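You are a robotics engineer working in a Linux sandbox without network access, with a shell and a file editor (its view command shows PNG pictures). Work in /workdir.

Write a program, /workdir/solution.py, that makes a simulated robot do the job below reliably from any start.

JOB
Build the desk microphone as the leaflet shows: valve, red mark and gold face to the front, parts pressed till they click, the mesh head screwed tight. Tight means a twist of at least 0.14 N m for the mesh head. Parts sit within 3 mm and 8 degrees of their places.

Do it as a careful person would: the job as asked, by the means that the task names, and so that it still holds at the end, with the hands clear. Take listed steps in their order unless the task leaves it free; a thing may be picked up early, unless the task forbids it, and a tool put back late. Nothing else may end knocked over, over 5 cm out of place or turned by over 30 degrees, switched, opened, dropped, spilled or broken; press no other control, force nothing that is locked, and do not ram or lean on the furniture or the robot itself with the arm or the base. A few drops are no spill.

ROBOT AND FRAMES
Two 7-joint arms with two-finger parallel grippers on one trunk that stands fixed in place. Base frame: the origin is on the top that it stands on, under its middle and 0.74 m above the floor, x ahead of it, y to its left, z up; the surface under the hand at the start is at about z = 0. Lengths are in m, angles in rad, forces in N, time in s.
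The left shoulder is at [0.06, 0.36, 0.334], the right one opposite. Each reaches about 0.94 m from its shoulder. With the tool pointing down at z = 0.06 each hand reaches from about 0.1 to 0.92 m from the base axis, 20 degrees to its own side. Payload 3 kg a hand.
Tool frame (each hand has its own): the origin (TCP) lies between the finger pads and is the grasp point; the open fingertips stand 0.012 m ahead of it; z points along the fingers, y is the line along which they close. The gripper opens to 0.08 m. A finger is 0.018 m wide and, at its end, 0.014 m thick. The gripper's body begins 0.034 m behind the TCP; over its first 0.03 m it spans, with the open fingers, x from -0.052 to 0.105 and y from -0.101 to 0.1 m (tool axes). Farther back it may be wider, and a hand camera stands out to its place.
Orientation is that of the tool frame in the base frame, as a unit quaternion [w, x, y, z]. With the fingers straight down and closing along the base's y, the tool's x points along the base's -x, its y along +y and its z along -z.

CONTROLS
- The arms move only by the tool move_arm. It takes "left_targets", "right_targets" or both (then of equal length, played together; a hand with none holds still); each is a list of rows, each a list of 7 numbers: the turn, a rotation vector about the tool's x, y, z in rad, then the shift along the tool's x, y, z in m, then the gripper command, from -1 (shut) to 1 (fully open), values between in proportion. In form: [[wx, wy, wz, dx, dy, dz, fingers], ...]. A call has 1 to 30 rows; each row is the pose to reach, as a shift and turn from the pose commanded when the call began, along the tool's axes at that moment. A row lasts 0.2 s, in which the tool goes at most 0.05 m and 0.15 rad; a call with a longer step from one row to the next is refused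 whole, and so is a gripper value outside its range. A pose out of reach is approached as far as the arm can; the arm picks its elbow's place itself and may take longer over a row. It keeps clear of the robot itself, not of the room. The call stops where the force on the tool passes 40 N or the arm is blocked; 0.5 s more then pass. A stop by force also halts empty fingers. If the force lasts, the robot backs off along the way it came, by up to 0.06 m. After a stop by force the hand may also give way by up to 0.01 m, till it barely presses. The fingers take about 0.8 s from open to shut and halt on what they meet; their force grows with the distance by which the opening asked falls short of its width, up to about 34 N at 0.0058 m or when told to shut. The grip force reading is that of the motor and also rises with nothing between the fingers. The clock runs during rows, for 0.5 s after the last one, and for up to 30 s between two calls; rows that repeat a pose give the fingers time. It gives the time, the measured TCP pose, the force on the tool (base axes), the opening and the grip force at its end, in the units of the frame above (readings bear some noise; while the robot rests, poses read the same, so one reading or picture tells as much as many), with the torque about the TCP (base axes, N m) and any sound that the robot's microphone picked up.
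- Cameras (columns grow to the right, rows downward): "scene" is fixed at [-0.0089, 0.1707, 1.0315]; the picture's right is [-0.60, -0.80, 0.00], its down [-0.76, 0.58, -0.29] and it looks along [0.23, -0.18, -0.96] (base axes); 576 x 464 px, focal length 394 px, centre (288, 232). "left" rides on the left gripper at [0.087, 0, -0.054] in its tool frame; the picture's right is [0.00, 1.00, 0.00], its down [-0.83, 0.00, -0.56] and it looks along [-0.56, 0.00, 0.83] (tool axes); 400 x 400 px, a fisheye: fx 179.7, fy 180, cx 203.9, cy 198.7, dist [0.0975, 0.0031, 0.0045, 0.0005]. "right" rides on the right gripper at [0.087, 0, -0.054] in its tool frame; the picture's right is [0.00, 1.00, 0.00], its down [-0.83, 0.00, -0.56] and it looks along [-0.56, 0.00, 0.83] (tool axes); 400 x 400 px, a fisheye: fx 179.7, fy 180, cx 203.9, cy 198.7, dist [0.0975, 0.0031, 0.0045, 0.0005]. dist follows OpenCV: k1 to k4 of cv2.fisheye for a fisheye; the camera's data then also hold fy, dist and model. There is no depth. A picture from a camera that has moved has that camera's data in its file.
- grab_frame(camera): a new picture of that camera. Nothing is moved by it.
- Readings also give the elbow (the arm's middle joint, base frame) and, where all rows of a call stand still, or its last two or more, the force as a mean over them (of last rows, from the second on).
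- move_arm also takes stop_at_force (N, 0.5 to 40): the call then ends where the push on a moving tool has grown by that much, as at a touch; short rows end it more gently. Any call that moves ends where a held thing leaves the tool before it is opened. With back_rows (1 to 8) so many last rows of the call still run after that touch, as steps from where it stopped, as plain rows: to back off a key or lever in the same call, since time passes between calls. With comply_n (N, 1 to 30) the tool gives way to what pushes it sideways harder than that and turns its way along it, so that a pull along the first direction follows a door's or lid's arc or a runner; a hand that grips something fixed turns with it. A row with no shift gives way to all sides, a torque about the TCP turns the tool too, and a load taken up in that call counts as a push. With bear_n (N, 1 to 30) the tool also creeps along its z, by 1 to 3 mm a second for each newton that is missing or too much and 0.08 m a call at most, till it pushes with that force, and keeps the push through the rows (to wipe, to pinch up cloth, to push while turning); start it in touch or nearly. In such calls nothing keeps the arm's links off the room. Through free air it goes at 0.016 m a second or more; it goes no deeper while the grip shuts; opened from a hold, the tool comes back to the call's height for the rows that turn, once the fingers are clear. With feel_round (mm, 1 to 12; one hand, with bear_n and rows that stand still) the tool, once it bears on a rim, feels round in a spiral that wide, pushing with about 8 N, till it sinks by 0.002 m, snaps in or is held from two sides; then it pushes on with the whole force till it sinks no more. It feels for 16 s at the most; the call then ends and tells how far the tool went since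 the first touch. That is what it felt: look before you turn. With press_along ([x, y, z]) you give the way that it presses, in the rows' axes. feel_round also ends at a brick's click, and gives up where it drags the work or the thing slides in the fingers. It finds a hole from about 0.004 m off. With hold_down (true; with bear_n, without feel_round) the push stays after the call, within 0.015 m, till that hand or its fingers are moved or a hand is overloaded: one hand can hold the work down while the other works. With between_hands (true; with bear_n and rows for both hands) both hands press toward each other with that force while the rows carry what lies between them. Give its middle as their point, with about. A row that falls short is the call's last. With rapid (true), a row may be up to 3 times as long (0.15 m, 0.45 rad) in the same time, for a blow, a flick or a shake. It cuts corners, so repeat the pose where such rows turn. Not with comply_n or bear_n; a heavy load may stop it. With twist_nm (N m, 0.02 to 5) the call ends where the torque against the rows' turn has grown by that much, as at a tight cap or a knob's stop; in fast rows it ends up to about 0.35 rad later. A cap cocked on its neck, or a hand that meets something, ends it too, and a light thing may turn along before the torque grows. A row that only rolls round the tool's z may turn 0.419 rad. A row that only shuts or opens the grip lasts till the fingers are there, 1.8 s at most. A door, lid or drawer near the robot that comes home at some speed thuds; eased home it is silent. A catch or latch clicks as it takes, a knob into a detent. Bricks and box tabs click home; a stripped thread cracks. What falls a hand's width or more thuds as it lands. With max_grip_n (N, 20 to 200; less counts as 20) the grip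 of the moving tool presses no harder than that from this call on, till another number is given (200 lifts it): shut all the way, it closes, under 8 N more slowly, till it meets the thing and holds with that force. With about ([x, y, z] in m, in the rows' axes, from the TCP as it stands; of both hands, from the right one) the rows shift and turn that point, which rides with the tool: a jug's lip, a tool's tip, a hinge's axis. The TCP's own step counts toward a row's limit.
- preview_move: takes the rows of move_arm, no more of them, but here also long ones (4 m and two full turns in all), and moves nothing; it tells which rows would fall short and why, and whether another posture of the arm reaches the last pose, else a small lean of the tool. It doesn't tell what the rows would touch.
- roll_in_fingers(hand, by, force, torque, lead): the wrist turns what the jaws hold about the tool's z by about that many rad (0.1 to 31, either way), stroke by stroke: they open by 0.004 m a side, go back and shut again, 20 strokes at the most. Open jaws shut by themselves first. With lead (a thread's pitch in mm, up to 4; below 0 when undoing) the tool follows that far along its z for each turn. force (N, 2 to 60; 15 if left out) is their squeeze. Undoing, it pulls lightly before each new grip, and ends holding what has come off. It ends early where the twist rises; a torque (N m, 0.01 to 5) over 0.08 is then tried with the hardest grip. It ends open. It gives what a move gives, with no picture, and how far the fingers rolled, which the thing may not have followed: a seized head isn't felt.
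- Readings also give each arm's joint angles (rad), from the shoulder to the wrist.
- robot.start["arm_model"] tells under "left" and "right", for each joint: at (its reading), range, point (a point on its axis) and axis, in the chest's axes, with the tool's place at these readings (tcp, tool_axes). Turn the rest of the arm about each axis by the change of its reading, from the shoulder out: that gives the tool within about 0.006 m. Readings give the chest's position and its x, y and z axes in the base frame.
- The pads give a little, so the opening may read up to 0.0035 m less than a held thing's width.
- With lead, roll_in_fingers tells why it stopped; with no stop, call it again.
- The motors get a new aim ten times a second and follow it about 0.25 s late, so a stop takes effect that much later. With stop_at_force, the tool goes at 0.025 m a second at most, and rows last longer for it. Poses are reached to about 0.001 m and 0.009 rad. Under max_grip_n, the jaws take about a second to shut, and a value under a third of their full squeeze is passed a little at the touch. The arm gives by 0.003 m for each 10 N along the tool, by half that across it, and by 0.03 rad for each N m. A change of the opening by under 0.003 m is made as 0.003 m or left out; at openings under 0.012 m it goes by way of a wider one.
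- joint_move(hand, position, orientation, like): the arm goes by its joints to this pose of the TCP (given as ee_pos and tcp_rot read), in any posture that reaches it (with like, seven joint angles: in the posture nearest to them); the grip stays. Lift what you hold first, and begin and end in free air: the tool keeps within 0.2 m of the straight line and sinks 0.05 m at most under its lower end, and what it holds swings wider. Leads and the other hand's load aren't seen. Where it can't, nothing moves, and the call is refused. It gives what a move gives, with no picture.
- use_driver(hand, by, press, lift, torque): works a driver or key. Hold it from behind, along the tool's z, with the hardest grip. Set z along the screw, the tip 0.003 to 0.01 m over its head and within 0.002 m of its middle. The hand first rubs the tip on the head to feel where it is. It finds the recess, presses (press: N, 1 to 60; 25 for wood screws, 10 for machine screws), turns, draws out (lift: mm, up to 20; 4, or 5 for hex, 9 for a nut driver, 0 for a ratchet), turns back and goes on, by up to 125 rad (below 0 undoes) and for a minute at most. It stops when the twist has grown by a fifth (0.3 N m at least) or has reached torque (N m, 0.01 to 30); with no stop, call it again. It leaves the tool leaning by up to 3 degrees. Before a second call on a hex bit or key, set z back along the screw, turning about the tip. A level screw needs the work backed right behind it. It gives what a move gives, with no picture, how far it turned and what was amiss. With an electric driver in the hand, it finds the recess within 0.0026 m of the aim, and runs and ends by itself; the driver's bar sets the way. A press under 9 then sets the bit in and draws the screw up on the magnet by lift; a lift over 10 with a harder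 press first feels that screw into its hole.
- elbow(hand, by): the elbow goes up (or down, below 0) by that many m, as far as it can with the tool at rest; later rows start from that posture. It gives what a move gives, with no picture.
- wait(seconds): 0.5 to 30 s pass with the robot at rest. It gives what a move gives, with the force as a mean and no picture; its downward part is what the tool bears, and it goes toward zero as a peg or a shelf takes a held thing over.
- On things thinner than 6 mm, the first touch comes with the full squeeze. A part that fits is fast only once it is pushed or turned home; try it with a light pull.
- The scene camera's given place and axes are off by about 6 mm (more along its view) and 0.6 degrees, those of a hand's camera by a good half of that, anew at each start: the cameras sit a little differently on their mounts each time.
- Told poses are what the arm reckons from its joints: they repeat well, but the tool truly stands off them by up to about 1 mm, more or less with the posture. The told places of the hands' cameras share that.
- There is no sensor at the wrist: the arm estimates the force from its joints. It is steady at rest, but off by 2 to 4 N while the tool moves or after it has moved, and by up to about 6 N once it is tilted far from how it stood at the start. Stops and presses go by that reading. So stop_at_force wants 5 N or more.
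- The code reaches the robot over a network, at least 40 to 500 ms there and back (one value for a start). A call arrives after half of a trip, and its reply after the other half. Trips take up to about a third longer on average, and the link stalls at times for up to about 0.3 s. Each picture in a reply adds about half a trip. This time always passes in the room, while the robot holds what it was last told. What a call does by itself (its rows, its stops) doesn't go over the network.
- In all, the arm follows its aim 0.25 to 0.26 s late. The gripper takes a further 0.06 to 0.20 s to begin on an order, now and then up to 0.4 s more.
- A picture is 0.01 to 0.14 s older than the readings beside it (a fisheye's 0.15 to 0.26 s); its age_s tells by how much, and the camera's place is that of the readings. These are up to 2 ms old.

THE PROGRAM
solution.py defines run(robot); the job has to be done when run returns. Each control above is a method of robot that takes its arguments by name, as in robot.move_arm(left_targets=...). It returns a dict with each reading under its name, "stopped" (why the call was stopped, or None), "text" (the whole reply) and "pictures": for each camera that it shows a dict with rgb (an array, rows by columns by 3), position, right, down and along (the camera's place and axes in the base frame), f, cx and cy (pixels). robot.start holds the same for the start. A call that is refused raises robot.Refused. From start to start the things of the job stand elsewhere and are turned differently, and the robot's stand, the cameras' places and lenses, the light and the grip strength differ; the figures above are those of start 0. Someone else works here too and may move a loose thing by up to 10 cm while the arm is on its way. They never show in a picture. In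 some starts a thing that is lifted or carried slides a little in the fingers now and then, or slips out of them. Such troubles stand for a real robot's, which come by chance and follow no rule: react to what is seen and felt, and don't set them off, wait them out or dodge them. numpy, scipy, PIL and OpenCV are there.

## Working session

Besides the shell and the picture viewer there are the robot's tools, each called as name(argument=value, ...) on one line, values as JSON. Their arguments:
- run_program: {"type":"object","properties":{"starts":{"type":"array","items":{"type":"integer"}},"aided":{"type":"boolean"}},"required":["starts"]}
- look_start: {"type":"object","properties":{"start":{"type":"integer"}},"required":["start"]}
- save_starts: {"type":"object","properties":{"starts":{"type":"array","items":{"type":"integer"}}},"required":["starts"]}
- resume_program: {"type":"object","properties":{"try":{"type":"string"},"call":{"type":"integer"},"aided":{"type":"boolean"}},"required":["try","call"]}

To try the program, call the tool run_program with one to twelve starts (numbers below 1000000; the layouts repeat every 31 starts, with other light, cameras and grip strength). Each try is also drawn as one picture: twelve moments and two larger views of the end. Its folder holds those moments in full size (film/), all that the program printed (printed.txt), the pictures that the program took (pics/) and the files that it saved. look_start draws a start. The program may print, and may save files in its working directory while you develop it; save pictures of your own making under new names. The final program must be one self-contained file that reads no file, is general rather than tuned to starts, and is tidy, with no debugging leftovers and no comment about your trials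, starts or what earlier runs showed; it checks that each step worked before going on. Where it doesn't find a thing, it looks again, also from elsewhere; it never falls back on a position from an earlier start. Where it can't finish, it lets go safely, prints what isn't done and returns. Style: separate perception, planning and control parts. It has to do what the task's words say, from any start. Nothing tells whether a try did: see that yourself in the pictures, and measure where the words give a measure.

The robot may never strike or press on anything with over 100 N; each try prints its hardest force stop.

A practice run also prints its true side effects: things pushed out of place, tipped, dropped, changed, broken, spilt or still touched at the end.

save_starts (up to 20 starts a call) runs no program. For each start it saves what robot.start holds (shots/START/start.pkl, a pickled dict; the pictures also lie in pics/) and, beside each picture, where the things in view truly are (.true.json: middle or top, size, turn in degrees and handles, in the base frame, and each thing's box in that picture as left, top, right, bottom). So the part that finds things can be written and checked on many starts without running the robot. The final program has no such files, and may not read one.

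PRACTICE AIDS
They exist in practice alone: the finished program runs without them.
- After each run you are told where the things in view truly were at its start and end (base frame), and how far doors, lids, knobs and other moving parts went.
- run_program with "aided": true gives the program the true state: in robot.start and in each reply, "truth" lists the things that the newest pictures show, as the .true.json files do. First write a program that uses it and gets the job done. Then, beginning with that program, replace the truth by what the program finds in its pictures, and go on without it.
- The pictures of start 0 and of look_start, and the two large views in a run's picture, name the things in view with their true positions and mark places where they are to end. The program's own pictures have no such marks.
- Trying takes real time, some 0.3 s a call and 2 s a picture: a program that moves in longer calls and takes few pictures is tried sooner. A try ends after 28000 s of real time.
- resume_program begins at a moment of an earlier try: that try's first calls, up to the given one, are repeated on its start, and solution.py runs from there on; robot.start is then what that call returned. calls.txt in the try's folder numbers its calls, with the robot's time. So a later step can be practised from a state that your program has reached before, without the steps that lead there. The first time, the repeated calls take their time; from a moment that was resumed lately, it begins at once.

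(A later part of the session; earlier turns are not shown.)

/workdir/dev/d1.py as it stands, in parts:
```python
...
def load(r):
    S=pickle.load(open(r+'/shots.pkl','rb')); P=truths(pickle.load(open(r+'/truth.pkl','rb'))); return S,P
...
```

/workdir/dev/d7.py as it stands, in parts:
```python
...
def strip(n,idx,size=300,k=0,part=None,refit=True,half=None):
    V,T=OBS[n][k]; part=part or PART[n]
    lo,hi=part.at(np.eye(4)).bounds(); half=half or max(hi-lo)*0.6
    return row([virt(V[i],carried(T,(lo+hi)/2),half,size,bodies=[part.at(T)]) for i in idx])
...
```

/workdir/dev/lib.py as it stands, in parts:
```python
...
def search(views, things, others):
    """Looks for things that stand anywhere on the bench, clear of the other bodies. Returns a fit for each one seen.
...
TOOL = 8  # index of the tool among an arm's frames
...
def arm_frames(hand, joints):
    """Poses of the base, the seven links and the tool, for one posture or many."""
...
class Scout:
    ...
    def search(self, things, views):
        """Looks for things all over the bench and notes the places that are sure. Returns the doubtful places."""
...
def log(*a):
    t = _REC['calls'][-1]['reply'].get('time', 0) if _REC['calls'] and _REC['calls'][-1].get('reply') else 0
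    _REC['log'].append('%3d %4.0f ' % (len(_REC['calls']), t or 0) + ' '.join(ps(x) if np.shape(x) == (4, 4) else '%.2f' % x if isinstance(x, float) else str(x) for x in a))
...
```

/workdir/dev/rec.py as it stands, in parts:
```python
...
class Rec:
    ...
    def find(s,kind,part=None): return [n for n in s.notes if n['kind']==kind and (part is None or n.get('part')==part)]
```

```bash
cd /workdir; cat dev/rec.py; dev/L 066_start125 200 | awk '/screw the mesh/{p=1} p' | head -30; python - <<'E'
import pickle,numpy as np
np.set_printoptions(precision=1,suppress=True)
R=pickle.load(open('runs/066_start125/rec.pkl','rb'))
for n in R['notes']:
    if n['kind']=='stroke': print(n['call'],'%.1f %.1f F%.0f tw%.2f'%(n['angle'],n['turned'],n['F'],n['twist']),n['p0'],'%.1f'%n['track'],n['truth'])
E
```

```text
"loads a recorded run"
from look import *
class Rec:
    def __init__(s,run):
        s.R=pickle.load(open(f'/workdir/runs/{run}/rec.pkl','rb')); s.calls=s.R['calls']; s.notes=s.R['notes']
    def reply(s,i): return s.calls[i-1]['reply']
    def tool(s,i,h):
        r=s.reply(i) if h+'_ee_pos' in s.reply(i) else s.reply(i-1); w,x,y,z=r[h+'_tcp_rot']; return pose(r[h+'_ee_pos'],Rotation.from_quat([x,y,z,w]).as_rotvec())
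    def gap(s,i,h): return (s.reply(i) if h+'_ee_pos' in s.reply(i) else s.reply(i-1))[h+'_finger_gap']
    def view(s,i,mount=None):
        h=s.calls[i-1]['args']['camera']; p=dict(s.reply(i)['pictures'][h]); p['rgb']=cv2.imdecode(p['rgb'],1); p['camera']=h
        if mount is None: mount=next((n['mount'] for n in s.notes if n.get('hand')==h and 'mount' in n),np.eye(4))
        return View(p,mount,[Body(gripper_solids(s.gap(i,h)),s.tool(i,h)),MAST,MAST_BRACKET,ARM_BASES])
    def find(s,kind,part=None): return [n for n in s.notes if n['kind']==kind and (part is None or n.get('part')==part)]
478 0 ----- screw the mesh head tight
478 0 sweep left [-0.3 -0.3 1.4 2.4 0.4 0.8 0.7] 1.60 [0. -0. 34.5] [-0. 180. -0.]
484 0 check foot [243.1 -72.4 0.] [0. 0. -12.] 0.84 51
518 676 axis [-0.826 -0.902] plays [4.221 3.795] [1.0, 0.6, 1.3, 1.1]
1250 1496 GAVE UP the mesh head does not get tight
1252 1500 real 1797 s, cpu 84 s
532 1.6 1.6 F10 tw0.01 [ 0.3 -0.2] 0.3  foot -102.0/0/0 plate -103.0/120/0  head 148.0/139/0
546 1.6 3.2 F11 tw-0.03 [-0.6 -0.1] 0.2  foot -102.0/0/0 plate -103.0/120/0  head 56.0/139/0
560 1.6 4.8 F10 tw-0.01 [-0.4 -0.1] 0.2  foot -102.0/0/0 plate -103.0/120/0  head -36.0/139/0
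574 1.6 6.4 F14 tw0.02 [ 0.3 -0. ] 0.1  foot -102.0/0/0 plate -103.0/120/0  head -127.0/138/0
588 1.6 8.0 F11 tw0.03 [-0.1 -0. ] 0.2  foot -102.0/0/0 plate -103.0/120/0  head 141.0/138/0
602 1.6 9.6 F11 tw-0.02 [-0.1 -0. ] 0.2  foot -102.0/0/0 plate -103.0/120/0  head 49.0/138/0
616 1.6 11.2 F11 tw-0.02 [ 0.1 -0.2] 0.3  foot -102.0/0/0 plate -103.0/120/0  head -43.0/137/0
630 1.6 12.8 F6 tw0.02 [-0.3 -0.2] 0.4  foot -102.0/0/0 plate -103.0/120/0  head -135.0/137/0
644 1.6 14.4 F6 tw0.01 [-0.2 -0.3] 0.4  foot -102.0/0/0 plate -103.0/120/0  head 133.0/136/0
658 1.6 16.0 F10 tw0.01 [-0.2 -0.2] 0.3  foot -102.0/0/0 plate -103.0/120/0  head 42.0/136/0
673 1.6 17.6 F11 tw-0.03 [-0.3  0. ] 0.4  foot -102.0/0/0 plate -103.0/120/0  head -50.0/136/0
681 0.6 18.2 F11 tw0.02 [ 0.3 -0.1] 0.3  foot -102.0/0/0 plate -103.0/120/0  head -84.0/135/0
688 0.2 18.4 F12 tw0.03 [-0.1 -0.2] 0.3  foot -102.0/0/0 plate -103.0/120/0  head -95.0/135/0
694 0.2 18.6 F11 tw0.13 [-0.1 -0.2] 0.2  foot -102.0/0/0 plate -103.0/120/0  head -107.0/135/0
699 0.1 18.7 F11 tw0.19 [ 0.1 -0.2] 0.2  foot -102.0/0/0 plate -103.0/120/0  head -112.0/135/0
704 0.1 18.8 F9 tw0.18 [ 0.3 -0.1] 0.1  foot -102.0/0/0 plate -103.0/120/0  head -118.0/135/0
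709 0.1 18.9 F9 tw0.15 [ 0.3 -0.1] 0.2  foot -102.0/0/0 plate -103.0/120/0  head -119.0/135/0
714 0.1 19.0 F13 tw0.16 [0.4 0.1] 0.2  foot -102.0/0/0 plate -103.0/120/0  head -121.0/135/0
719 0.1 19.1 F13 tw0.11 [-0.1 -0. ] 0.0  foot -102.0/0/0 plate -103.0/120/0  head -121.0/135/0
724 0.1 19.2 F9 tw0.08 [ 0.1 -0.1] 0.5  foot -102.0/0/0 plate -103.0/120/0  head -121.0/135/0
730 0.2 19.4 F12 tw0.34 [ 0.1 -0.2] 0.5  foot -102.0/0/0 plate -103.0/120/0  head -121.0/135/0
735 0.1 19.5 F9 tw0.15 [ 0.  -0.1] 0.2  foot -102.0/0/0 plate -103.0/120/0  head -121.0/135/0
740 0.1 19.6 F9 tw0.07 [ 0.  -0.1] 0.2  foot -102.0/0/0 plate -103.0/120/0  head -121.0/135/0
746 0.2 19.8 F9 tw0.20 [-0.3  0. ] 0.1  foot -102.0/0/0 plate -103.0/120/0  head -121.0/135/0
751 0.1 19.9 F9 tw0.14 [-0.4 -0.3] 0.3  foot -102.0/0/0 plate -103.0/120/0  head -121.0/135/0
756 0.1 20.0 F9 tw0.14 [ 0.1 -0.1] 0.4  foot -102.0/0/0 plate -103.0/120/0  head -121.0/135/0
761 0.1 20.1 F9 tw0.11 [-0.4 -0.1] 0.0  foot -102.0/0/0 plate -103.0/120/0  head -121.0/135/0
766 0.1 20.2 F9 tw0.13 [-0.3 -0.1] 0.4  foot -102.0/0/0 plate -103.0/120/0  head -121.0/135/0
771 0.1 20.3 F9 tw0.13 [-0.2 -0.1] 0.2  foot -102.0/0/0 plate -103.0/120/0  head -121.0/135/0
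776 0.1 20.4 F9 tw0.12 [-0.3 -0.1] 0.2  foot -102.0/0/0 plate -103.0/120/0  head -121.0/135/0
781 0.1 20.5 F8 tw0.12 [-0.1 -0.1] 0.1  foot -102.0/0/0 plate -103.0/120/0  head -121.0/135/0
786 0.1 20.6 F9 tw0.11 [ 0.  -0.2] 0.1  foot -102.0/0/0 plate -103.0/120/0  head -121.0/135/0
791 0.1 20.7 F9 tw0.19 [-0.5 -0.2] 0.5  foot -102.0/0/0 plate -103.0/120/0  head -121.0/135/0
797 0.1 20.8 F9 tw0.17 [-0.1 -0.2] 0.2  foot -102.0/0/0 plate -103.0/120/0  head -121.0/135/0
802 0.1 20.9 F9 tw0.12 [-0.1  0.1] 0.9  foot -102.0/0/0 plate -103.0/120/0  head -121.0/135/0
807 0.1 21.0 F9 tw0.11 [ 0.  -0.2] 0.1  foot -102.0/0/0 plate -103.0/120/0  head -121.0/135/0
814 0.1 21.1 F13 tw0.11 [ 0.  -0.2] 0.2  foot -102.0/0/0 plate -103.0/120/0  head -121.0/135/0
820 0.1 21.2 F8 tw0.05 [-0.1 -0.2] 0.4  foot -102.0/0/0 plate -103.0/120/0  head -121.0/135/0
826 0.2 21.4 F9 tw0.21 [ 0.2 -0.1] 0.2  foot -102.0/0/0 plate -103.0/120/0  head -121.0/135/0
831 0.1 21.5 F9 tw0.13 [-0.1 -0. ] 0.1  foot -102.0/0/0 plate -103.0/120/0  head -121.0/135/0
836 0.1 21.6 F9 tw0.15 [-0.1 -0.1] 0.2  foot -102.0/0/0 plate -103.0/120/0  head -121.0/135/0
841 0.1 21.7 F9 tw0.08 [-0.2 -0.1] 0.2  foot -102.0/0/0 plate -103.0/120/0  head -121.0/135/0
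849 0.2 21.9 F9 tw0.19 [ 0.  -0.2] 0.6  foot -102.0/0/0 plate -103.0/120/0  head -121.0/135/0
855 0.1 22.0 F8 tw0.14 [ 0.1 -0.1] 0.7  foot -102.0/0/0 plate -103.0/120/0  head -121.0/135/0
860 0.1 22.1 F9 tw0.09 [ 0.3 -0.1] 0.4  foot -102.0/0/0 plate -103.0/120/0  head -121.0/135/0
865 0.1 22.2 F10 tw0.10 [-0.2 -0.2] 0.4  foot -102.0/0/0 plate -103.0/120/0  head -121.0/135/0
870 0.1 22.3 F9 tw0.12 [ 0.1 -0.1] 0.4  foot -102.0/0/0 plate -103.0/120/0  head -121.0/135/0
875 0.1 22.4 F9 tw0.14 [ 0.1 -0.2] 0.1  foot -102.0/0/0 plate -103.0/120/0  head -121.0/135/0
881 0.1 22.5 F12 tw0.21 [ 0.1 -0.2] 0.7  foot -102.0/0/0 plate -103.0/120/0  head -121.0/135/0
886 0.1 22.6 F9 tw0.13 [ 0.2 -0.1] 0.1  foot -102.0/0/0 plate -103.0/120/0  head -121.0/135/0
891 0.1 22.7 F9 tw0.15 [-0.1 -0. ] 0.1  foot -102.0/0/0 plate -103.0/120/0  head -121.0/135/0
896 0.1 22.8 F9 tw0.09 [ 0.  -0.1] 0.4  foot -102.0/0/0 plate -103.0/120/0  head -121.0/135/0
901 0.1 22.9 F9 tw0.13 [-0.4 -0.1] 0.2  foot -102.0/0/0 plate -103.0/120/0  head -121.0/135/0
906 0.1 23.0 F9 tw0.13 [ 0.3 -0.1] 0.3  foot -102.0/0/0 plate -103.0/120/0  head -121.0/135/0
911 0.1 23.1 F9 tw0.12 [ 0.  -0.2] 0.2  foot -102.0/0/0 plate -103.0/120/0  head -121.0/135/0
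916 0.1 23.2 F9 tw0.16 [-0.3 -0.2] 0.2  foot -102.0/0/0 plate -103.0/120/0  head -121.0/135/0
921 0.1 23.3 F9 tw0.14 [-0.4 -0.3] 0.3  foot -102.0/0/0 plate -103.0/120/0  head -121.0/135/0
926 0.1 23.4 F9 tw0.12 [ 0.4 -0.1] 0.2  foot -102.0/0/0 plate -103.0/120/0  head -121.0/135/0
931 0.1 23.5 F12 tw0.15 [ 0.4 -0.2] 0.4  foot -102.0/0/0 plate -103.0/120/0  head -121.0/135/0
936 0.1 23.6 F9 tw0.12 [ 0.2 -0.2] 0.2  foot -102.0/0/0 plate -103.0/120/0  head -121.0/135/0
941 0.1 23.7 F9 tw0.13 [-0.1 -0.2] 0.2  foot -102.0/0/0 plate -103.0/120/0  head -121.0/135/0
947 0.1 23.8 F10 tw0.14 [ 0.3 -0.3] 0.4  foot -102.0/0/0 plate -103.0/120/0  head -121.0/135/0
952 0.1 23.9 F9 tw0.12 [ 0.1 -0.1] 0.1  foot -102.0/0/0 plate -103.0/120/0  head -121.0/135/0
957 0.1 24.0 F9 tw0.06 [ 0.1 -0.1] 0.3  foot -102.0/0/0 plate -103.0/120/0  head -121.0/135/0
963 0.2 24.2 F10 tw0.20 [ 0.  -0.1] 0.2  foot -102.0/0/0 plate -103.0/120/0  head -121.0/135/0
968 0.1 24.3 F8 tw0.13 [ 0.1 -0.1] 0.3  foot -102.0/0/0 plate -103.0/120/0  head -121.0/135/0
973 0.1 24.4 F8 tw0.14 [ 0.4 -0.1] 0.2  foot -102.0/0/0 plate -103.0/120/0  head -121.0/135/0
978 0.1 24.5 F8 tw0.10 [ 0.  -0.2] 0.5  foot -102.0/0/0 plate -103.0/120/0  head -121.0/135/0
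983 0.1 24.6 F9 tw0.08 [ 0.4 -0.2] 1.0  foot -102.0/0/0 plate -103.0/120/0  head -121.0/135/0
989 0.2 24.8 F10 tw0.26 [ 0.2 -0.1] 0.2  foot -102.0/0/0 plate -103.0/120/0  head -121.0/135/0
994 0.1 24.9 F9 tw0.11 [ 0.1 -0.2] 0.3  foot -102.0/0/0 plate -103.0/120/0  head -121.0/135/0
999 0.1 25.0 F9 tw0.13 [-0.2 -0.1] 0.2  foot -102.0/0/0 plate -103.0/120/0  head -121.0/135/0
1004 0.1 25.1 F9 tw0.10 [-0.4 -0.3] 0.2  foot -102.0/0/0 plate -103.0/120/0  head -121.0/135/0
1009 0.1 25.2 F9 tw0.17 [0. 0.] 0.1  foot -102.0/0/0 plate -103.0/120/0  head -121.0/135/0
1014 0.1 25.3 F9 tw0.16 [-0.3  0. ] 0.1  foot -102.0/0/0 plate -103.0/120/0  head -121.0/135/0
1019 0.1 25.4 F12 tw0.18 [0.5 0.1] 0.4  foot -102.0/0/0 plate -103.0/120/0  head -121.0/135/0
1024 0.1 25.5 F9 tw0.08 [-0.1 -0. ] 0.3  foot -102.0/0/0 plate -103.0/120/0  head -121.0/135/0
1030 0.2 25.7 F9 tw0.20 [-0.1 -0.2] 0.5  foot -102.0/0/0 plate -103.0/120/0  head -121.0/135/0
1036 0.1 25.8 F9 tw0.11 [-0.1 -0.1] 0.5  foot -102.0/0/0 plate -103.0/120/0  head -121.0/135/0
1041 0.1 25.9 F9 tw0.18 [-0.3  0.1] 0.2  foot -102.0/0/0 plate -103.0/120/0  head -121.0/135/0
1046 0.1 26.0 F9 tw0.10 [ 0.3 -0. ] 0.9  foot -102.0/0/0 plate -103.0/120/0  head -121.0/135/0
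1051 0.1 26.1 F9 tw0.11 [0. 0.] 0.3  foot -102.0/0/0 plate -103.0/120/0  head -121.0/135/0
1056 0.1 26.2 F9 tw0.10 [-0.3 -0.3] 0.8  foot -102.0/0/0 plate -103.0/120/0  head -121.0/135/0
1062 0.1 26.3 F9 tw0.13 [-0.2 -0.2] 0.4  foot -102.0/0/0 plate -103.0/120/0  head -121.0/135/0
1068 0.1 26.4 F9 tw0.11 [-0.1 -0.1] 0.5  foot -102.0/0/0 plate -103.0/120/0  head -121.0/135/0
1073 0.1 26.5 F8 tw0.12 [-0.4 -0.3] 0.5  foot -102.0/0/0 plate -103.0/120/0  head -121.0/135/0
1079 0.1 26.6 F9 tw0.12 [ 0.2 -0.2] 0.4  foot -102.0/0/0 plate -103.0/120/0  head -121.0/135/0
1084 0.1 26.7 F9 tw0.11 [-0.2 -0.2] 0.7  foot -102.0/0/0 plate -103.0/120/0  head -121.0/135/0
1090 0.1 26.8 F9 tw0.12 [ 0.4 -0.2] 0.2  foot -102.0/0/0 plate -103.0/120/0  head -121.0/135/0
1095 0.1 26.9 F9 tw0.06 [ 0.2 -0.3] 0.2  foot -102.0/0/0 plate -103.0/120/0  head -121.0/135/0
1102 0.2 27.1 F9 tw0.25 [-0.  -0.2] 0.3  foot -102.0/0/0 plate -103.0/120/0  head -121.0/135/0
1107 0.1 27.2 F9 tw0.14 [-0.2 -0.2] 0.4  foot -102.0/0/0 plate -103.0/120/0  head -121.0/135/0
1112 0.1 27.3 F9 tw0.10 [-0.1 -0.2] 0.2  foot -102.0/0/0 plate -103.0/120/0  head -121.0/135/0
1117 0.1 27.4 F9 tw0.15 [-0.1 -0.2] 0.3  foot -102.0/0/0 plate -103.0/120/0  head -121.0/135/0
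1122 0.1 27.5 F12 tw0.18 [-0.5 -0. ] 0.1  foot -102.0/0/0 plate -103.0/120/0  head -121.0/135/0
1128 0.1 27.6 F9 tw0.14 [-0.4 -0.3] 0.4  foot -102.0/0/0 plate -103.0/120/0  head -121.0/135/0
1133 0.1 27.7 F9 tw0.14 [ 0.2 -0.2] 0.2  foot -102.0/0/0 plate -103.0/120/0  head -121.0/135/0
1138 0.1 27.8 F9 tw0.08 [ 0.  -0.1] 0.1  foot -102.0/0/0 plate -103.0/120/0  head -121.0/135/0
1144 0.2 28.0 F10 tw0.28 [-0.2  0.1] 0.1  foot -102.0/0/0 plate -103.0/120/0  head -121.0/135/0
1149 0.1 28.1 F9 tw0.12 [-0.3  0.1] 0.1  foot -102.0/0/0 plate -103.0/120/0  head -121.0/135/0
1154 0.1 28.2 F9 tw0.17 [-0.2 -0. ] 0.0  foot -102.0/0/0 plate -103.0/120/0  head -121.0/135/0
1159 0.1 28.3 F9 tw0.13 [-0.1  0.1] 0.3  foot -102.0/0/0 plate -103.0/120/0  head -121.0/135/0
1164 0.1 28.4 F9 tw0.11 [-0.3  0. ] 0.4  foot -102.0/0/0 plate -103.0/120/0  head -121.0/135/0
1169 0.1 28.5 F9 tw0.13 [-0.4  0. ] 0.4  foot -102.0/0/0 plate -103.0/120/0  head -121.0/135/0
1174 0.1 28.6 F9 tw0.12 [-0.2  0.1] 0.3  foot -102.0/0/0 plate -103.0/120/0  head -121.0/135/0
1179 0.1 28.7 F9 tw0.13 [-0.5  0.1] 0.4  foot -102.0/0/0 plate -103.0/120/0  head -121.0/135/0
1185 0.1 28.8 F9 tw0.14 [ 0.1 -0.3] 0.3  foot -102.0/0/0 plate -103.0/120/0  head -121.0/135/0
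1190 0.1 28.9 F12 tw0.15 [-0.3 -0.3] 0.3  foot -102.0/0/0 plate -103.0/120/0  head -121.0/135/0
1196 0.1 29.0 F9 tw0.13 [-0.  -0.3] 0.4  foot -102.0/0/0 plate -103.0/120/0  head -121.0/135/0
1203 0.1 29.1 F9 tw0.11 [-0.4 -0.1] 0.3  foot -102.0/0/0 plate -103.0/120/0  head -121.0/135/0
1208 0.1 29.2 F9 tw0.12 [-0.3  0. ] 0.0  foot -102.0/0/0 plate -103.0/120/0  head -121.0/135/0
1213 0.1 29.3 F8 tw0.15 [-0.2 -0. ] 0.5  foot -102.0/0/0 plate -103.0/120/0  head -121.0/135/0
1218 0.1 29.4 F9 tw0.17 [ 0.  -0.1] 0.2  foot -102.0/0/0 plate -103.0/120/0  head -121.0/135/0
1223 0.1 29.5 F9 tw0.12 [-0.1 -0. ] 0.3  foot -102.0/0/0 plate -103.0/120/0  head -121.0/135/0
1228 0.1 29.6 F9 tw0.17 [-0.1 -0. ] 0.1  foot -102.0/0/0 plate -103.0/120/0  head -121.0/135/0
1233 0.1 29.7 F13 tw0.15 [ 0.  -0.1] 0.1  foot -102.0/0/0 plate -103.0/120/0  head -121.0/135/0
1238 0.1 29.8 F9 tw0.13 [-0.2 -0. ] 0.2  foot -102.0/0/0 plate -103.0/120/0  head -121.0/135/0
1243 0.1 29.9 F9 tw0.14 [-0.3 -0.1] 0.4  foot -102.0/0/0 plate -103.0/120/0  head -121.0/135/0
1248 0.1 30.0 F9 tw0.12 [-0.3  0. ] 0.1  foot -102.0/0/0 plate -103.0/120/0  head -121.0/135/0
```

```bash
cd /workdir; cat > dev/tw.py <<'E'
import pickle,numpy as np,glob,re,sys
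for d in sorted(glob.glob('/workdir/runs/06*'))+sorted(glob.glob('/workdir/runs/05[6-9]*')):
    try: R=pickle.load(open(d+'/rec.pkl','rb'))
    except Exception: continue
    S=[n for n in R['notes'] if n['kind']=='stroke']
    if len(S)<13: continue
    def yaw(n,k):
        m=re.search(k+r' (-?[\d.]+)/',n['truth']); return float(m[1]) if m else np.nan
    out=[]
    for a,b in zip(S[11:],S[12:24]):
        out.append('%.0f/%.0f:%.0fN:%.0f'%((yaw(a,'head')-yaw(b,'head')+180)%360-180,np.degrees(b['angle']),b['F'],b['twist']*100))
    print(d[-12:],' '.join(out), 'foot %.0f'%(yaw(S[-1],'foot')-yaw(S[0],'foot')))
E
python dev/tw.py
```

```text
060_start106 11/11:11N:-7 11/11:11N:6 11/11:11N:23 5/6:10N:18 foot 0
060_start109 28/29:8N:1 12/11:9N:0 11/11:12N:7 11/11:9N:20 4/6:12N:18 foot 0
060_start111 11/11:12N:5 11/11:10N:9 5/6:12N:18 5/6:12N:20 foot 0
060_start112 12/11:13N:-1 11/11:10N:17 5/6:14N:17 5/6:10N:23 foot 0
060_start114 11/11:9N:3 11/11:14N:11 6/6:8N:16 4/6:10N:16 5/6:14N:24 foot 0
060_start115 11/11:13N:5 11/11:13N:11 6/6:13N:14 6/6:13N:17 2/6:10N:20 1/6:11N:14 0/6:11N:18 0/6:12N:11 0/6:10N:15 0/6:8N:9 0/6:12N:2 0/11:8N:10 foot 0
063_start110 12/11:12N:1 11/11:9N:4 11/11:12N:19 4/6:9N:22 foot 0
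063_start119 11/11:14N:1 11/11:9N:7 11/11:14N:25 3/6:8N:18 foot 0
063_start120 11/11:7N:3 11/11:12N:12 5/6:7N:14 4/6:11N:18 5/6:12N:25 foot 0
063_start121 12/11:11N:1 11/11:11N:9 4/6:8N:12 6/6:11N:16 5/6:11N:21 0/6:11N:32 foot 0
063_start123 11/11:8N:3 12/11:13N:11 3/6:9N:11 6/6:10N:13 5/6:12N:21 3/6:11N:33 foot 0
063_start128 11/11:13N:-1 11/11:11N:20 6/6:14N:18 foot 0
065_start122 12/11:14N:0 11/11:9N:12 5/6:17N:21 5/6:12N:20 foot 0
065_start133 11/11:13N:2 11/11:12N:12 5/6:12N:21 5/6:9N:19 foot 0
065_start135 12/11:10N:0 11/11:12N:12 5/6:10N:20 5/6:7N:13 4/6:13N:18 1/6:12N:20 foot 0
065_start136 11/11:11N:5 12/11:11N:9 5/6:11N:8 9/11:13N:8 0/11:14N:39 0/6:13N:38 foot 0
066_start116 11/11:13N:3 11/11:9N:8 12/11:16N:19 3/6:9N:27 foot 0
066_start117 11/11:7N:1 11/11:13N:14 6/6:9N:19 3/6:11N:30 foot 0
066_start122 12/11:5N:0 10/11:13N:9 5/6:10N:19 3/6:10N:9 6/6:11N:17 2/6:13N:19 0/6:13N:19 foot 0
066_start124 11/11:10N:2 11/11:12N:15 6/6:10N:16 3/6:9N:17 5/6:12N:21 foot 0
066_start125 11/11:12N:3 12/11:11N:13 5/6:11N:19 6/6:9N:18 1/6:9N:15 2/6:13N:16 0/6:13N:11 0/6:9N:8 0/11:12N:34 0/6:9N:15 0/6:9N:7 0/11:9N:20 foot 0
066_start126 11/11:5N:2 11/11:13N:6 11/11:9N:25 5/6:12N:17 foot 0
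066_start127 12/11:6N:0 11/11:12N:13 4/6:11N:5 11/11:12N:21 0/6:13N:17 foot 0
066_start129 11/11:11N:0 11/11:10N:10 6/6:12N:11 5/6:9N:25 1/6:9N:22 foot 0
066_start130 11/11:14N:-2 12/11:10N:6 11/11:10N:22 5/6:10N:21 foot 0
066_start132 11/11:13N:1 11/11:10N:7 11/11:11N:25 5/6:10N:20 foot 0
058_start107 12/11:11N:1 11/11:12N:14 5/6:11N:12 5/6:11N:18 2/6:10N:-10 2/11:9N:17 0/6:10N:5 0/11:9N:14 0/6:10N:21 0/6:10N:27 foot 0
058_start108 28/29:12N:4 12/11:12N:1 11/11:11N:16 6/6:8N:12 4/6:11N:9 5/6:11N:16 1/6:11N:22 foot 0
058_start110 12/11:8N:1 11/11:13N:14 3/6:9N:13 6/6:12N:21 5/6:12N:19 foot 0
058_start112 11/11:13N:3 11/11:11N:11 5/6:13N:20 5/6:8N:25 foot 0
058_start113 21/21:12N:2 11/11:12N:-1 11/11:9N:9 5/6:12N:17 5/6:12N:20 6/6:10N:14 2/6:9N:24 0/6:9N:27 foot 0
```

```bash
cd /workdir; dev/L 066_start126 200 | awk '/fit the right knob/{p=1} p' | head -60; cd dev; python - <<'E'
from rec import *
np.set_printoptions(precision=2,suppress=True,linewidth=170)
for run in ('066_start126','066_start117','066_start124'):
  r=Rec(run)
  for n in r.find('refused'):
    h=n['hand']; a=arm_frames(h,n['start'])[TOOL]; b=arm_frames(h,n['goal'])[TOOL]
    print(run[-3:],n['call'],h,n['start'],'->',n['goal'],(a[:3,3]*1000).round(),(b[:3,3]*1000).round())
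E
```

```text
706 0 ----- fit the right knob
706 0 plan right knob right cost 4.71 pitch 10 [1.3 0.5 0.1 2. 0.1 0.4 -0.5] slack 4
710 0 check right knob [176.4 262.9 0.] [0. 0. 0.] 0.81 41
714 0 check right knob [176.3 262.9 0.] [0. 0. 0.] 0.70 66
714 0 at grip [-0.2 -0.5 -0.2] [-0. 0. -0.1]
715 1056 gripped gap 20.9 43.10 [-0.5, 0.3, -0.4]
721 0 TRUE SLIDE [-0.5 0.1 0.2] tilt 0
721 0 held [0. 0.1 -0.6] [-0. -0.1 0.] 0.54 slid [-0.6 1.9 -0.5] [5.5 1.5 0.] 0.77
721 0 TROUBLE the right knob has slid in the fingers
722 0 REFUSED joint_move it found no way there; nothing moved
726 0 REFUSED joint_move it found no way there; nothing moved
726 0 TROUBLE the right arm did not get through: the robot refused the move
728 0 REFUSED joint_move it found no way there; nothing moved
732 0 REFUSED joint_move it found no way there; nothing moved
732 0 TROUBLE the right arm did not get through: the robot refused the move
733 0 REFUSED joint_move it found no way there; nothing moved
737 0 REFUSED joint_move it found no way there; nothing moved
737 0 TROUBLE the right arm did not get through: the robot refused the move
738 0 REFUSED joint_move it found no way there; nothing moved
742 0 REFUSED joint_move it found no way there; nothing moved
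742 0 TROUBLE the right arm did not get through: the robot refused the move
744 0 REFUSED joint_move it found no way there; nothing moved
748 0 REFUSED joint_move it found no way there; nothing moved
748 0 TROUBLE the right arm did not get through: the robot refused the move
751 0 TRUE SLIDE [-0.9 -0.4 0.4] tilt 6
751 0 held [0.1 0. -0.1] [-0. 0. 0.] 0.73 slid [-0.6 2.1 -0.8] [4.7 1.3 0.] 0.75
753 1098 ~ move_arm STOP 17 (right hand): 
753 1098 down -0.1
755 1100 plan right knob left cost 4.08 pitch -40 [0.8 0.1 -0.1 2.6 -0.1 1.1 -0.1] slack 5
763 0 check right knob [279.8 199.7 0.] [0. 0. 0.] 0.79 34
767 0 check right knob [279.6 199.8 0.] [0. 0. 0.] 0.88 61
767 0 at grip [-0.2 -0.2 0.5] [0. -0.1 -0.2]
768 1123 gripped gap 20.9 42.80 [-0.8, 0.0, 0.3]
774 0 TRUE SLIDE [-0.1 0.1 0.4] tilt 0
774 0 held [0.2 -0.3 -0.] [0. 0. -0.] 0.84 slid [-0. -0. 0.] [0. 0. 0.] 0.84
779 0 TRUE SLIDE [1.3 -0.2 1.2] tilt 1
779 0 held [0.7 0.2 0.3] [-0. -0. 0.] 0.86 slid [0.3 -0.3 -0.1] [-1.4 -1.4 -0.] 0.86
779 0 check foot [231.7 -62.8 0.] [0. 0. -21.3] 0.90 79
783 0 TRUE SLIDE [1.6 -0.6 0.7] tilt 1
783 0 held [0.7 0.3 0.3] [-0. -0. -0.] 0.84 slid [0. -0. -0.1] [-0.1 -0.1 -0.] 0.88
783 0 check foot [231.7 -62.9 0.] [0. 0. -21.3] 0.88 95
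784 1146 before [0.1 0.4 -0.1] [-0.2 -0.1 -0.]
786 1150 ~ move_arm STOP 7 (left hand): 
786 1150 touch 1.6 [0.0, -0.1, 1.4] [-0.173 -0.369]
791 1155 ~ move_arm heard: snap
791 1155 press 1.4:-0,1,6 1.3:-0,2,10 1.3:-1,0,9 1.2:-1,1,12 0.1:-2,2,13
796 0 after [-0.4 0.1 0.4] [0. 0. -0.] 0.89 39
796 0 ----- fit the pop screen
796 0 plan pop screen left cost 5.36 pitch 30 [1. 0.7 0.3 1.5 0. 0.5 -0.4] slack 4
802 0 face [314.2 -405.4 5.] [0. 0. -0.2] 0.85 88 [191.367 -372.153 296.751]
805 0 racked [313.5 -405.2 5.] [0. 0.2 -0.2] 0.80 115
809 0 racked [313.8 -405. 5.] [0. 0.3 -0.2] 0.82 141
809 0 at grip [-0.9 -0.3 0.1] [-0. 0.2 0.]
811 1184 gripped gap 5.4 43.00 [-1.4, 0.6, 1.8]
817 0 TRUE SLIDE [-0.4 0.1 -0.1] tilt 0
817 0 held [0.8 -0.4 0.] [-0. -0.1 -0.] 0.73 slid [0. -0. 0.] [-0. -0. -0.] 0.73
821 0 TRUE SLIDE [0.9 0.1 0.3] tilt 0
821 0 held [0.6 0.1 0.2] [0. 0.1 -0.] 0.75 slid [0. -0. 0.] [-0. 0. -0.] 0.75
821 0 check foot [230.4 -62.8 0.] [0. 0. -21.5] 0.92 57
824 0 TRUE SLIDE [1.2 -0.1 0.2] tilt 0
126 722 right [ 1.24  0.53  0.13  2.02  0.03  0.44 -0.51] -> [ 1.27  0.65  0.11  1.93 -0.07  0.5  -0.42] [177. 262. 105.] [177. 262.  57.]
126 726 right [ 1.26  0.62  0.12  1.95 -0.05  0.49 -0.44] -> [ 1.27  0.65  0.11  1.93 -0.07  0.5  -0.42] [177. 263.  69.] [177. 262.  57.]
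126 728 right [ 1.04  0.38 -0.02  1.97 -0.29  0.49 -1.05] -> [ 1.3   0.65  0.08  1.91  0.03  0.54 -1.02] [411. 212. 213.] [177. 262.  57.]
126 732 right [ 1.26  0.58  0.04  1.93 -0.04  0.53 -1.04] -> [ 1.3   0.65  0.08  1.91  0.03  0.54 -1.02] [238. 261.  95.] [177. 262.  57.]
126 733 right [ 1.26  0.58  0.04  1.93 -0.04  0.53 -1.04] -> [ 1.22  0.67  0.16  1.88 -0.05  0.6  -1.5 ] [238. 261.  95.] [177. 263.  57.]
126 737 right [ 1.19  0.65  0.17  1.89 -0.08  0.58 -1.35] -> [ 1.22  0.67  0.16  1.88 -0.05  0.6  -1.5 ] [193. 263.  65.] [177. 263.  57.]
126 738 right [ 1.19  0.65  0.17  1.89 -0.08  0.58 -1.35] -> [ 1.25  0.66  0.12  1.89 -0.01  0.57 -1.26] [193. 263.  65.] [177. 263.  57.]
126 742 right [ 1.22  0.66  0.16  1.89 -0.06  0.57 -1.26] -> [ 1.25  0.66  0.12  1.89 -0.01  0.57 -1.26] [182. 263.  59.] [177. 263.  57.]
126 744 right [ 0.97  0.39  0.06  1.98 -0.42  0.47 -0.7 ] -> [ 1.2   0.66  0.18  1.92 -0.11  0.52 -0.66] [410. 211. 209.] [177. 262.  57.]
126 748 right [ 1.14  0.59  0.15  1.93 -0.19  0.52 -0.67] -> [ 1.2   0.66  0.18  1.92 -0.11  0.52 -0.66] [238. 260.  93.] [177. 262.  57.]
117 694 left [ 1.52  0.07 -0.33  2.71  2.27 -0.04  1.02] -> [ 2.06 -0.22 -0.93  2.61  2.56 -0.37  0.58] [255.  79. 104.] [255.  79. 184.]
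117 699 left [ 2.06 -0.21 -0.93  2.61  2.58 -0.36  0.56] -> [ 1.68 -0.57 -0.65  2.75  1.09  0.24 -1.19] [255.  78. 184.] [289. -36. 328.]
124 720 right [ 0.65  0.19  0.37  2.38  1.09  0.07 -1.84] -> [ 0.44 -0.15  0.31  2.72  2.26 -0.42 -2.37] [404.  89. 194.] [ 375. -249.  200.]
```

```bash
cd /workdir; python - <<'E'
import glob,re,collections
tot=collections.Counter(); ev=[]
for d in sorted(glob.glob('runs/0[3-6]*')):
    try: L=open(d+'/log.txt').read().split('\n')
    except Exception: continue
    part=''; fake=False; seen=set()
    for i,l in enumerate(L):
        if '-----' in l: part=l.split('-----')[1].strip().split()[-1]; fake=False
        if 'FAKE' in l: fake=True
        if 'gripped gap' in l and not fake: tot[part]+=1
        m=re.search(r'TRUE SLIDE \[(.*)\] tilt (\S+)',l)
        if m and not fake and part not in seen:
            p=[float(x) for x in m[1].split()]
            if max(map(abs,p))>3: seen.add(part); ev.append(f'{d[5:]} {part} slide {p} t{m[2]}')
        if ('slipped out' in l or 'left the tool' in l and 'joint_move' not in l) and not fake and (part,'o') not in seen and part!='tight': seen.add((part,'o')); ev.append(f'{d[5:]} {part} OUT {l.split()[0]} '+('row' if 'left the tool' in l else ''))
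print(tot); print('\n'.join(ev))
E
```

```text
Counter({'knob': 56, 'ring': 55, 'can': 55, 'frame': 50, 'board': 50, 'valve': 47, 'plate': 46, 'sleeve': 44, 'capsule': 39, 'head': 36, 'screen': 30})
045_start101 sleeve OUT 247 row
058_start106 board slide [-1.2, 0.8, -3.1] t4
060_start110 head slide [-15.0, 0.5, 11.1] t29
060_start118 can OUT 137 row
060_start118 sleeve slide [2.7, -0.8, 19.6] t0
063_start110 sleeve OUT 325 row
063_start110 plate OUT 454 row
063_start128 plate OUT 359 row
064_start134 ring slide [1.4, -0.3, 3.8] t3
065_start118 ring OUT 73 
065_start118 can OUT 167 row
065_start122 screen slide [9.5, -1.0, 16.4] t1
065_start122 screen OUT 1355 row
065_start132 plate slide [-1.7, -0.5, -4.8] t0
066_start122 head OUT 388 
066_start124 screen OUT 770 row
066_start125 can OUT 108 row
066_start126 plate OUT 308 row
066_start126 capsule slide [5.0, -0.4, 12.4] t0
066_start129 screen slide [8.4, -0.5, 13.1] t0
```

```bash
cd /workdir/dev; python - <<'E'
from rec import *
np.set_printoptions(precision=3,suppress=True,linewidth=170)
for run,c in (('066_start122',388),('066_start124',770),('066_start125',108),('066_start126',308),('063_start110',325),('063_start110',454),('063_start128',359),('060_start118',137)):
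    r=Rec(run); print(run)
    for i in range(c-6,c+1):
        e=r.calls[i-1]; rp=e['reply']
        if e['name'] in('grab_frame',): continue
        h='left' if 'left_targets' in r.calls[c-1]['args'] or 'left_targets' in r.calls[c-3]['args'] else 'right'
        print('   ',i,e['name'],rp.get('time'),'z %.0f gap %.1f'%(rp[h+'_ee_pos'][2]*1000,rp[h+'_finger_gap']*1000),(rp.get('stopped') or '')[:20],rp.get('heard',''),end=';')
    print()
E
```

```text
066_start122
    382 move_arm 543.5 z 36 gap 53.1  ;    383 wait 544.7 z 36 gap 53.1  ;    385 move_arm 546.5 z 56 gap 53.1  ;    386 move_arm 547.8 z 105 gap 53.9  ;    387 wait 549.0 z 105 gap 0.0  ;
066_start124
    764 wait 922.8 z 168 gap 21.5  ;    766 move_arm 923.9 z 168 gap 5.7  ;    767 wait 924.9 z 168 gap 5.7  ;    769 move_arm 926.2 z 188 gap 5.7  ;    770 move_arm 927.3 z 218 gap 0.0 stopped in row 2 (le ;
066_start125
    102 wait 156.1 z 18 gap 46.0  ;    104 move_arm 157.5 z 18 gap 29.2  ;    105 wait 158.6 z 18 gap 29.2  ;    107 move_arm 159.8 z 38 gap 29.2  ;    108 move_arm 161.1 z 103 gap 0.0 stopped in row 4 (le ;
066_start126
    302 move_arm 464.6 z 20 gap 69.8  ;    303 wait 465.9 z 20 gap 69.8  ;    305 move_arm 468.4 z 20 gap 52.6  ;    306 wait 469.8 z 20 gap 52.6  ;    308 move_arm 472.1 z 40 gap 12.6 stopped in row 3 (le ;
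063_start110
    319 wait 395.7 z 52 gap 70.0  ;    321 move_arm 397.4 z 52 gap 53.2  ;    322 wait 398.5 z 52 gap 53.2  ;    324 move_arm 399.8 z 72 gap 53.2  ;    325 move_arm 400.8 z 105 gap 36.5 stopped in row 2 (ri ;
063_start110
    449 move_arm 582.3 z 20 gap 69.9  ;    450 move_arm 583.9 z 20 gap 52.8  ;    451 wait 585.0 z 20 gap 52.8  ;    453 move_arm 586.2 z 40 gap 52.8  ;    454 move_arm 587.6 z 104 gap 0.0 stopped in row 4 (ri ;
063_start128
    353 wait 488.4 z 20 gap 70.3  ;    355 move_arm 490.4 z 20 gap 53.3  ;    356 wait 491.6 z 20 gap 53.3  ;    358 move_arm 493.2 z 40 gap 53.3  ;    359 move_arm 494.7 z 104 gap 5.0 stopped in row 4 (le ;
060_start118
    132 move_arm 181.7 z 25 gap 46.1  ;    133 move_arm 182.9 z 25 gap 28.8  ;    134 wait 183.9 z 25 gap 28.8  ;    136 move_arm 185.1 z 46 gap 28.8  ;    137 move_arm 186.6 z 105 gap 0.0 stopped in row 3 (ri ;
```

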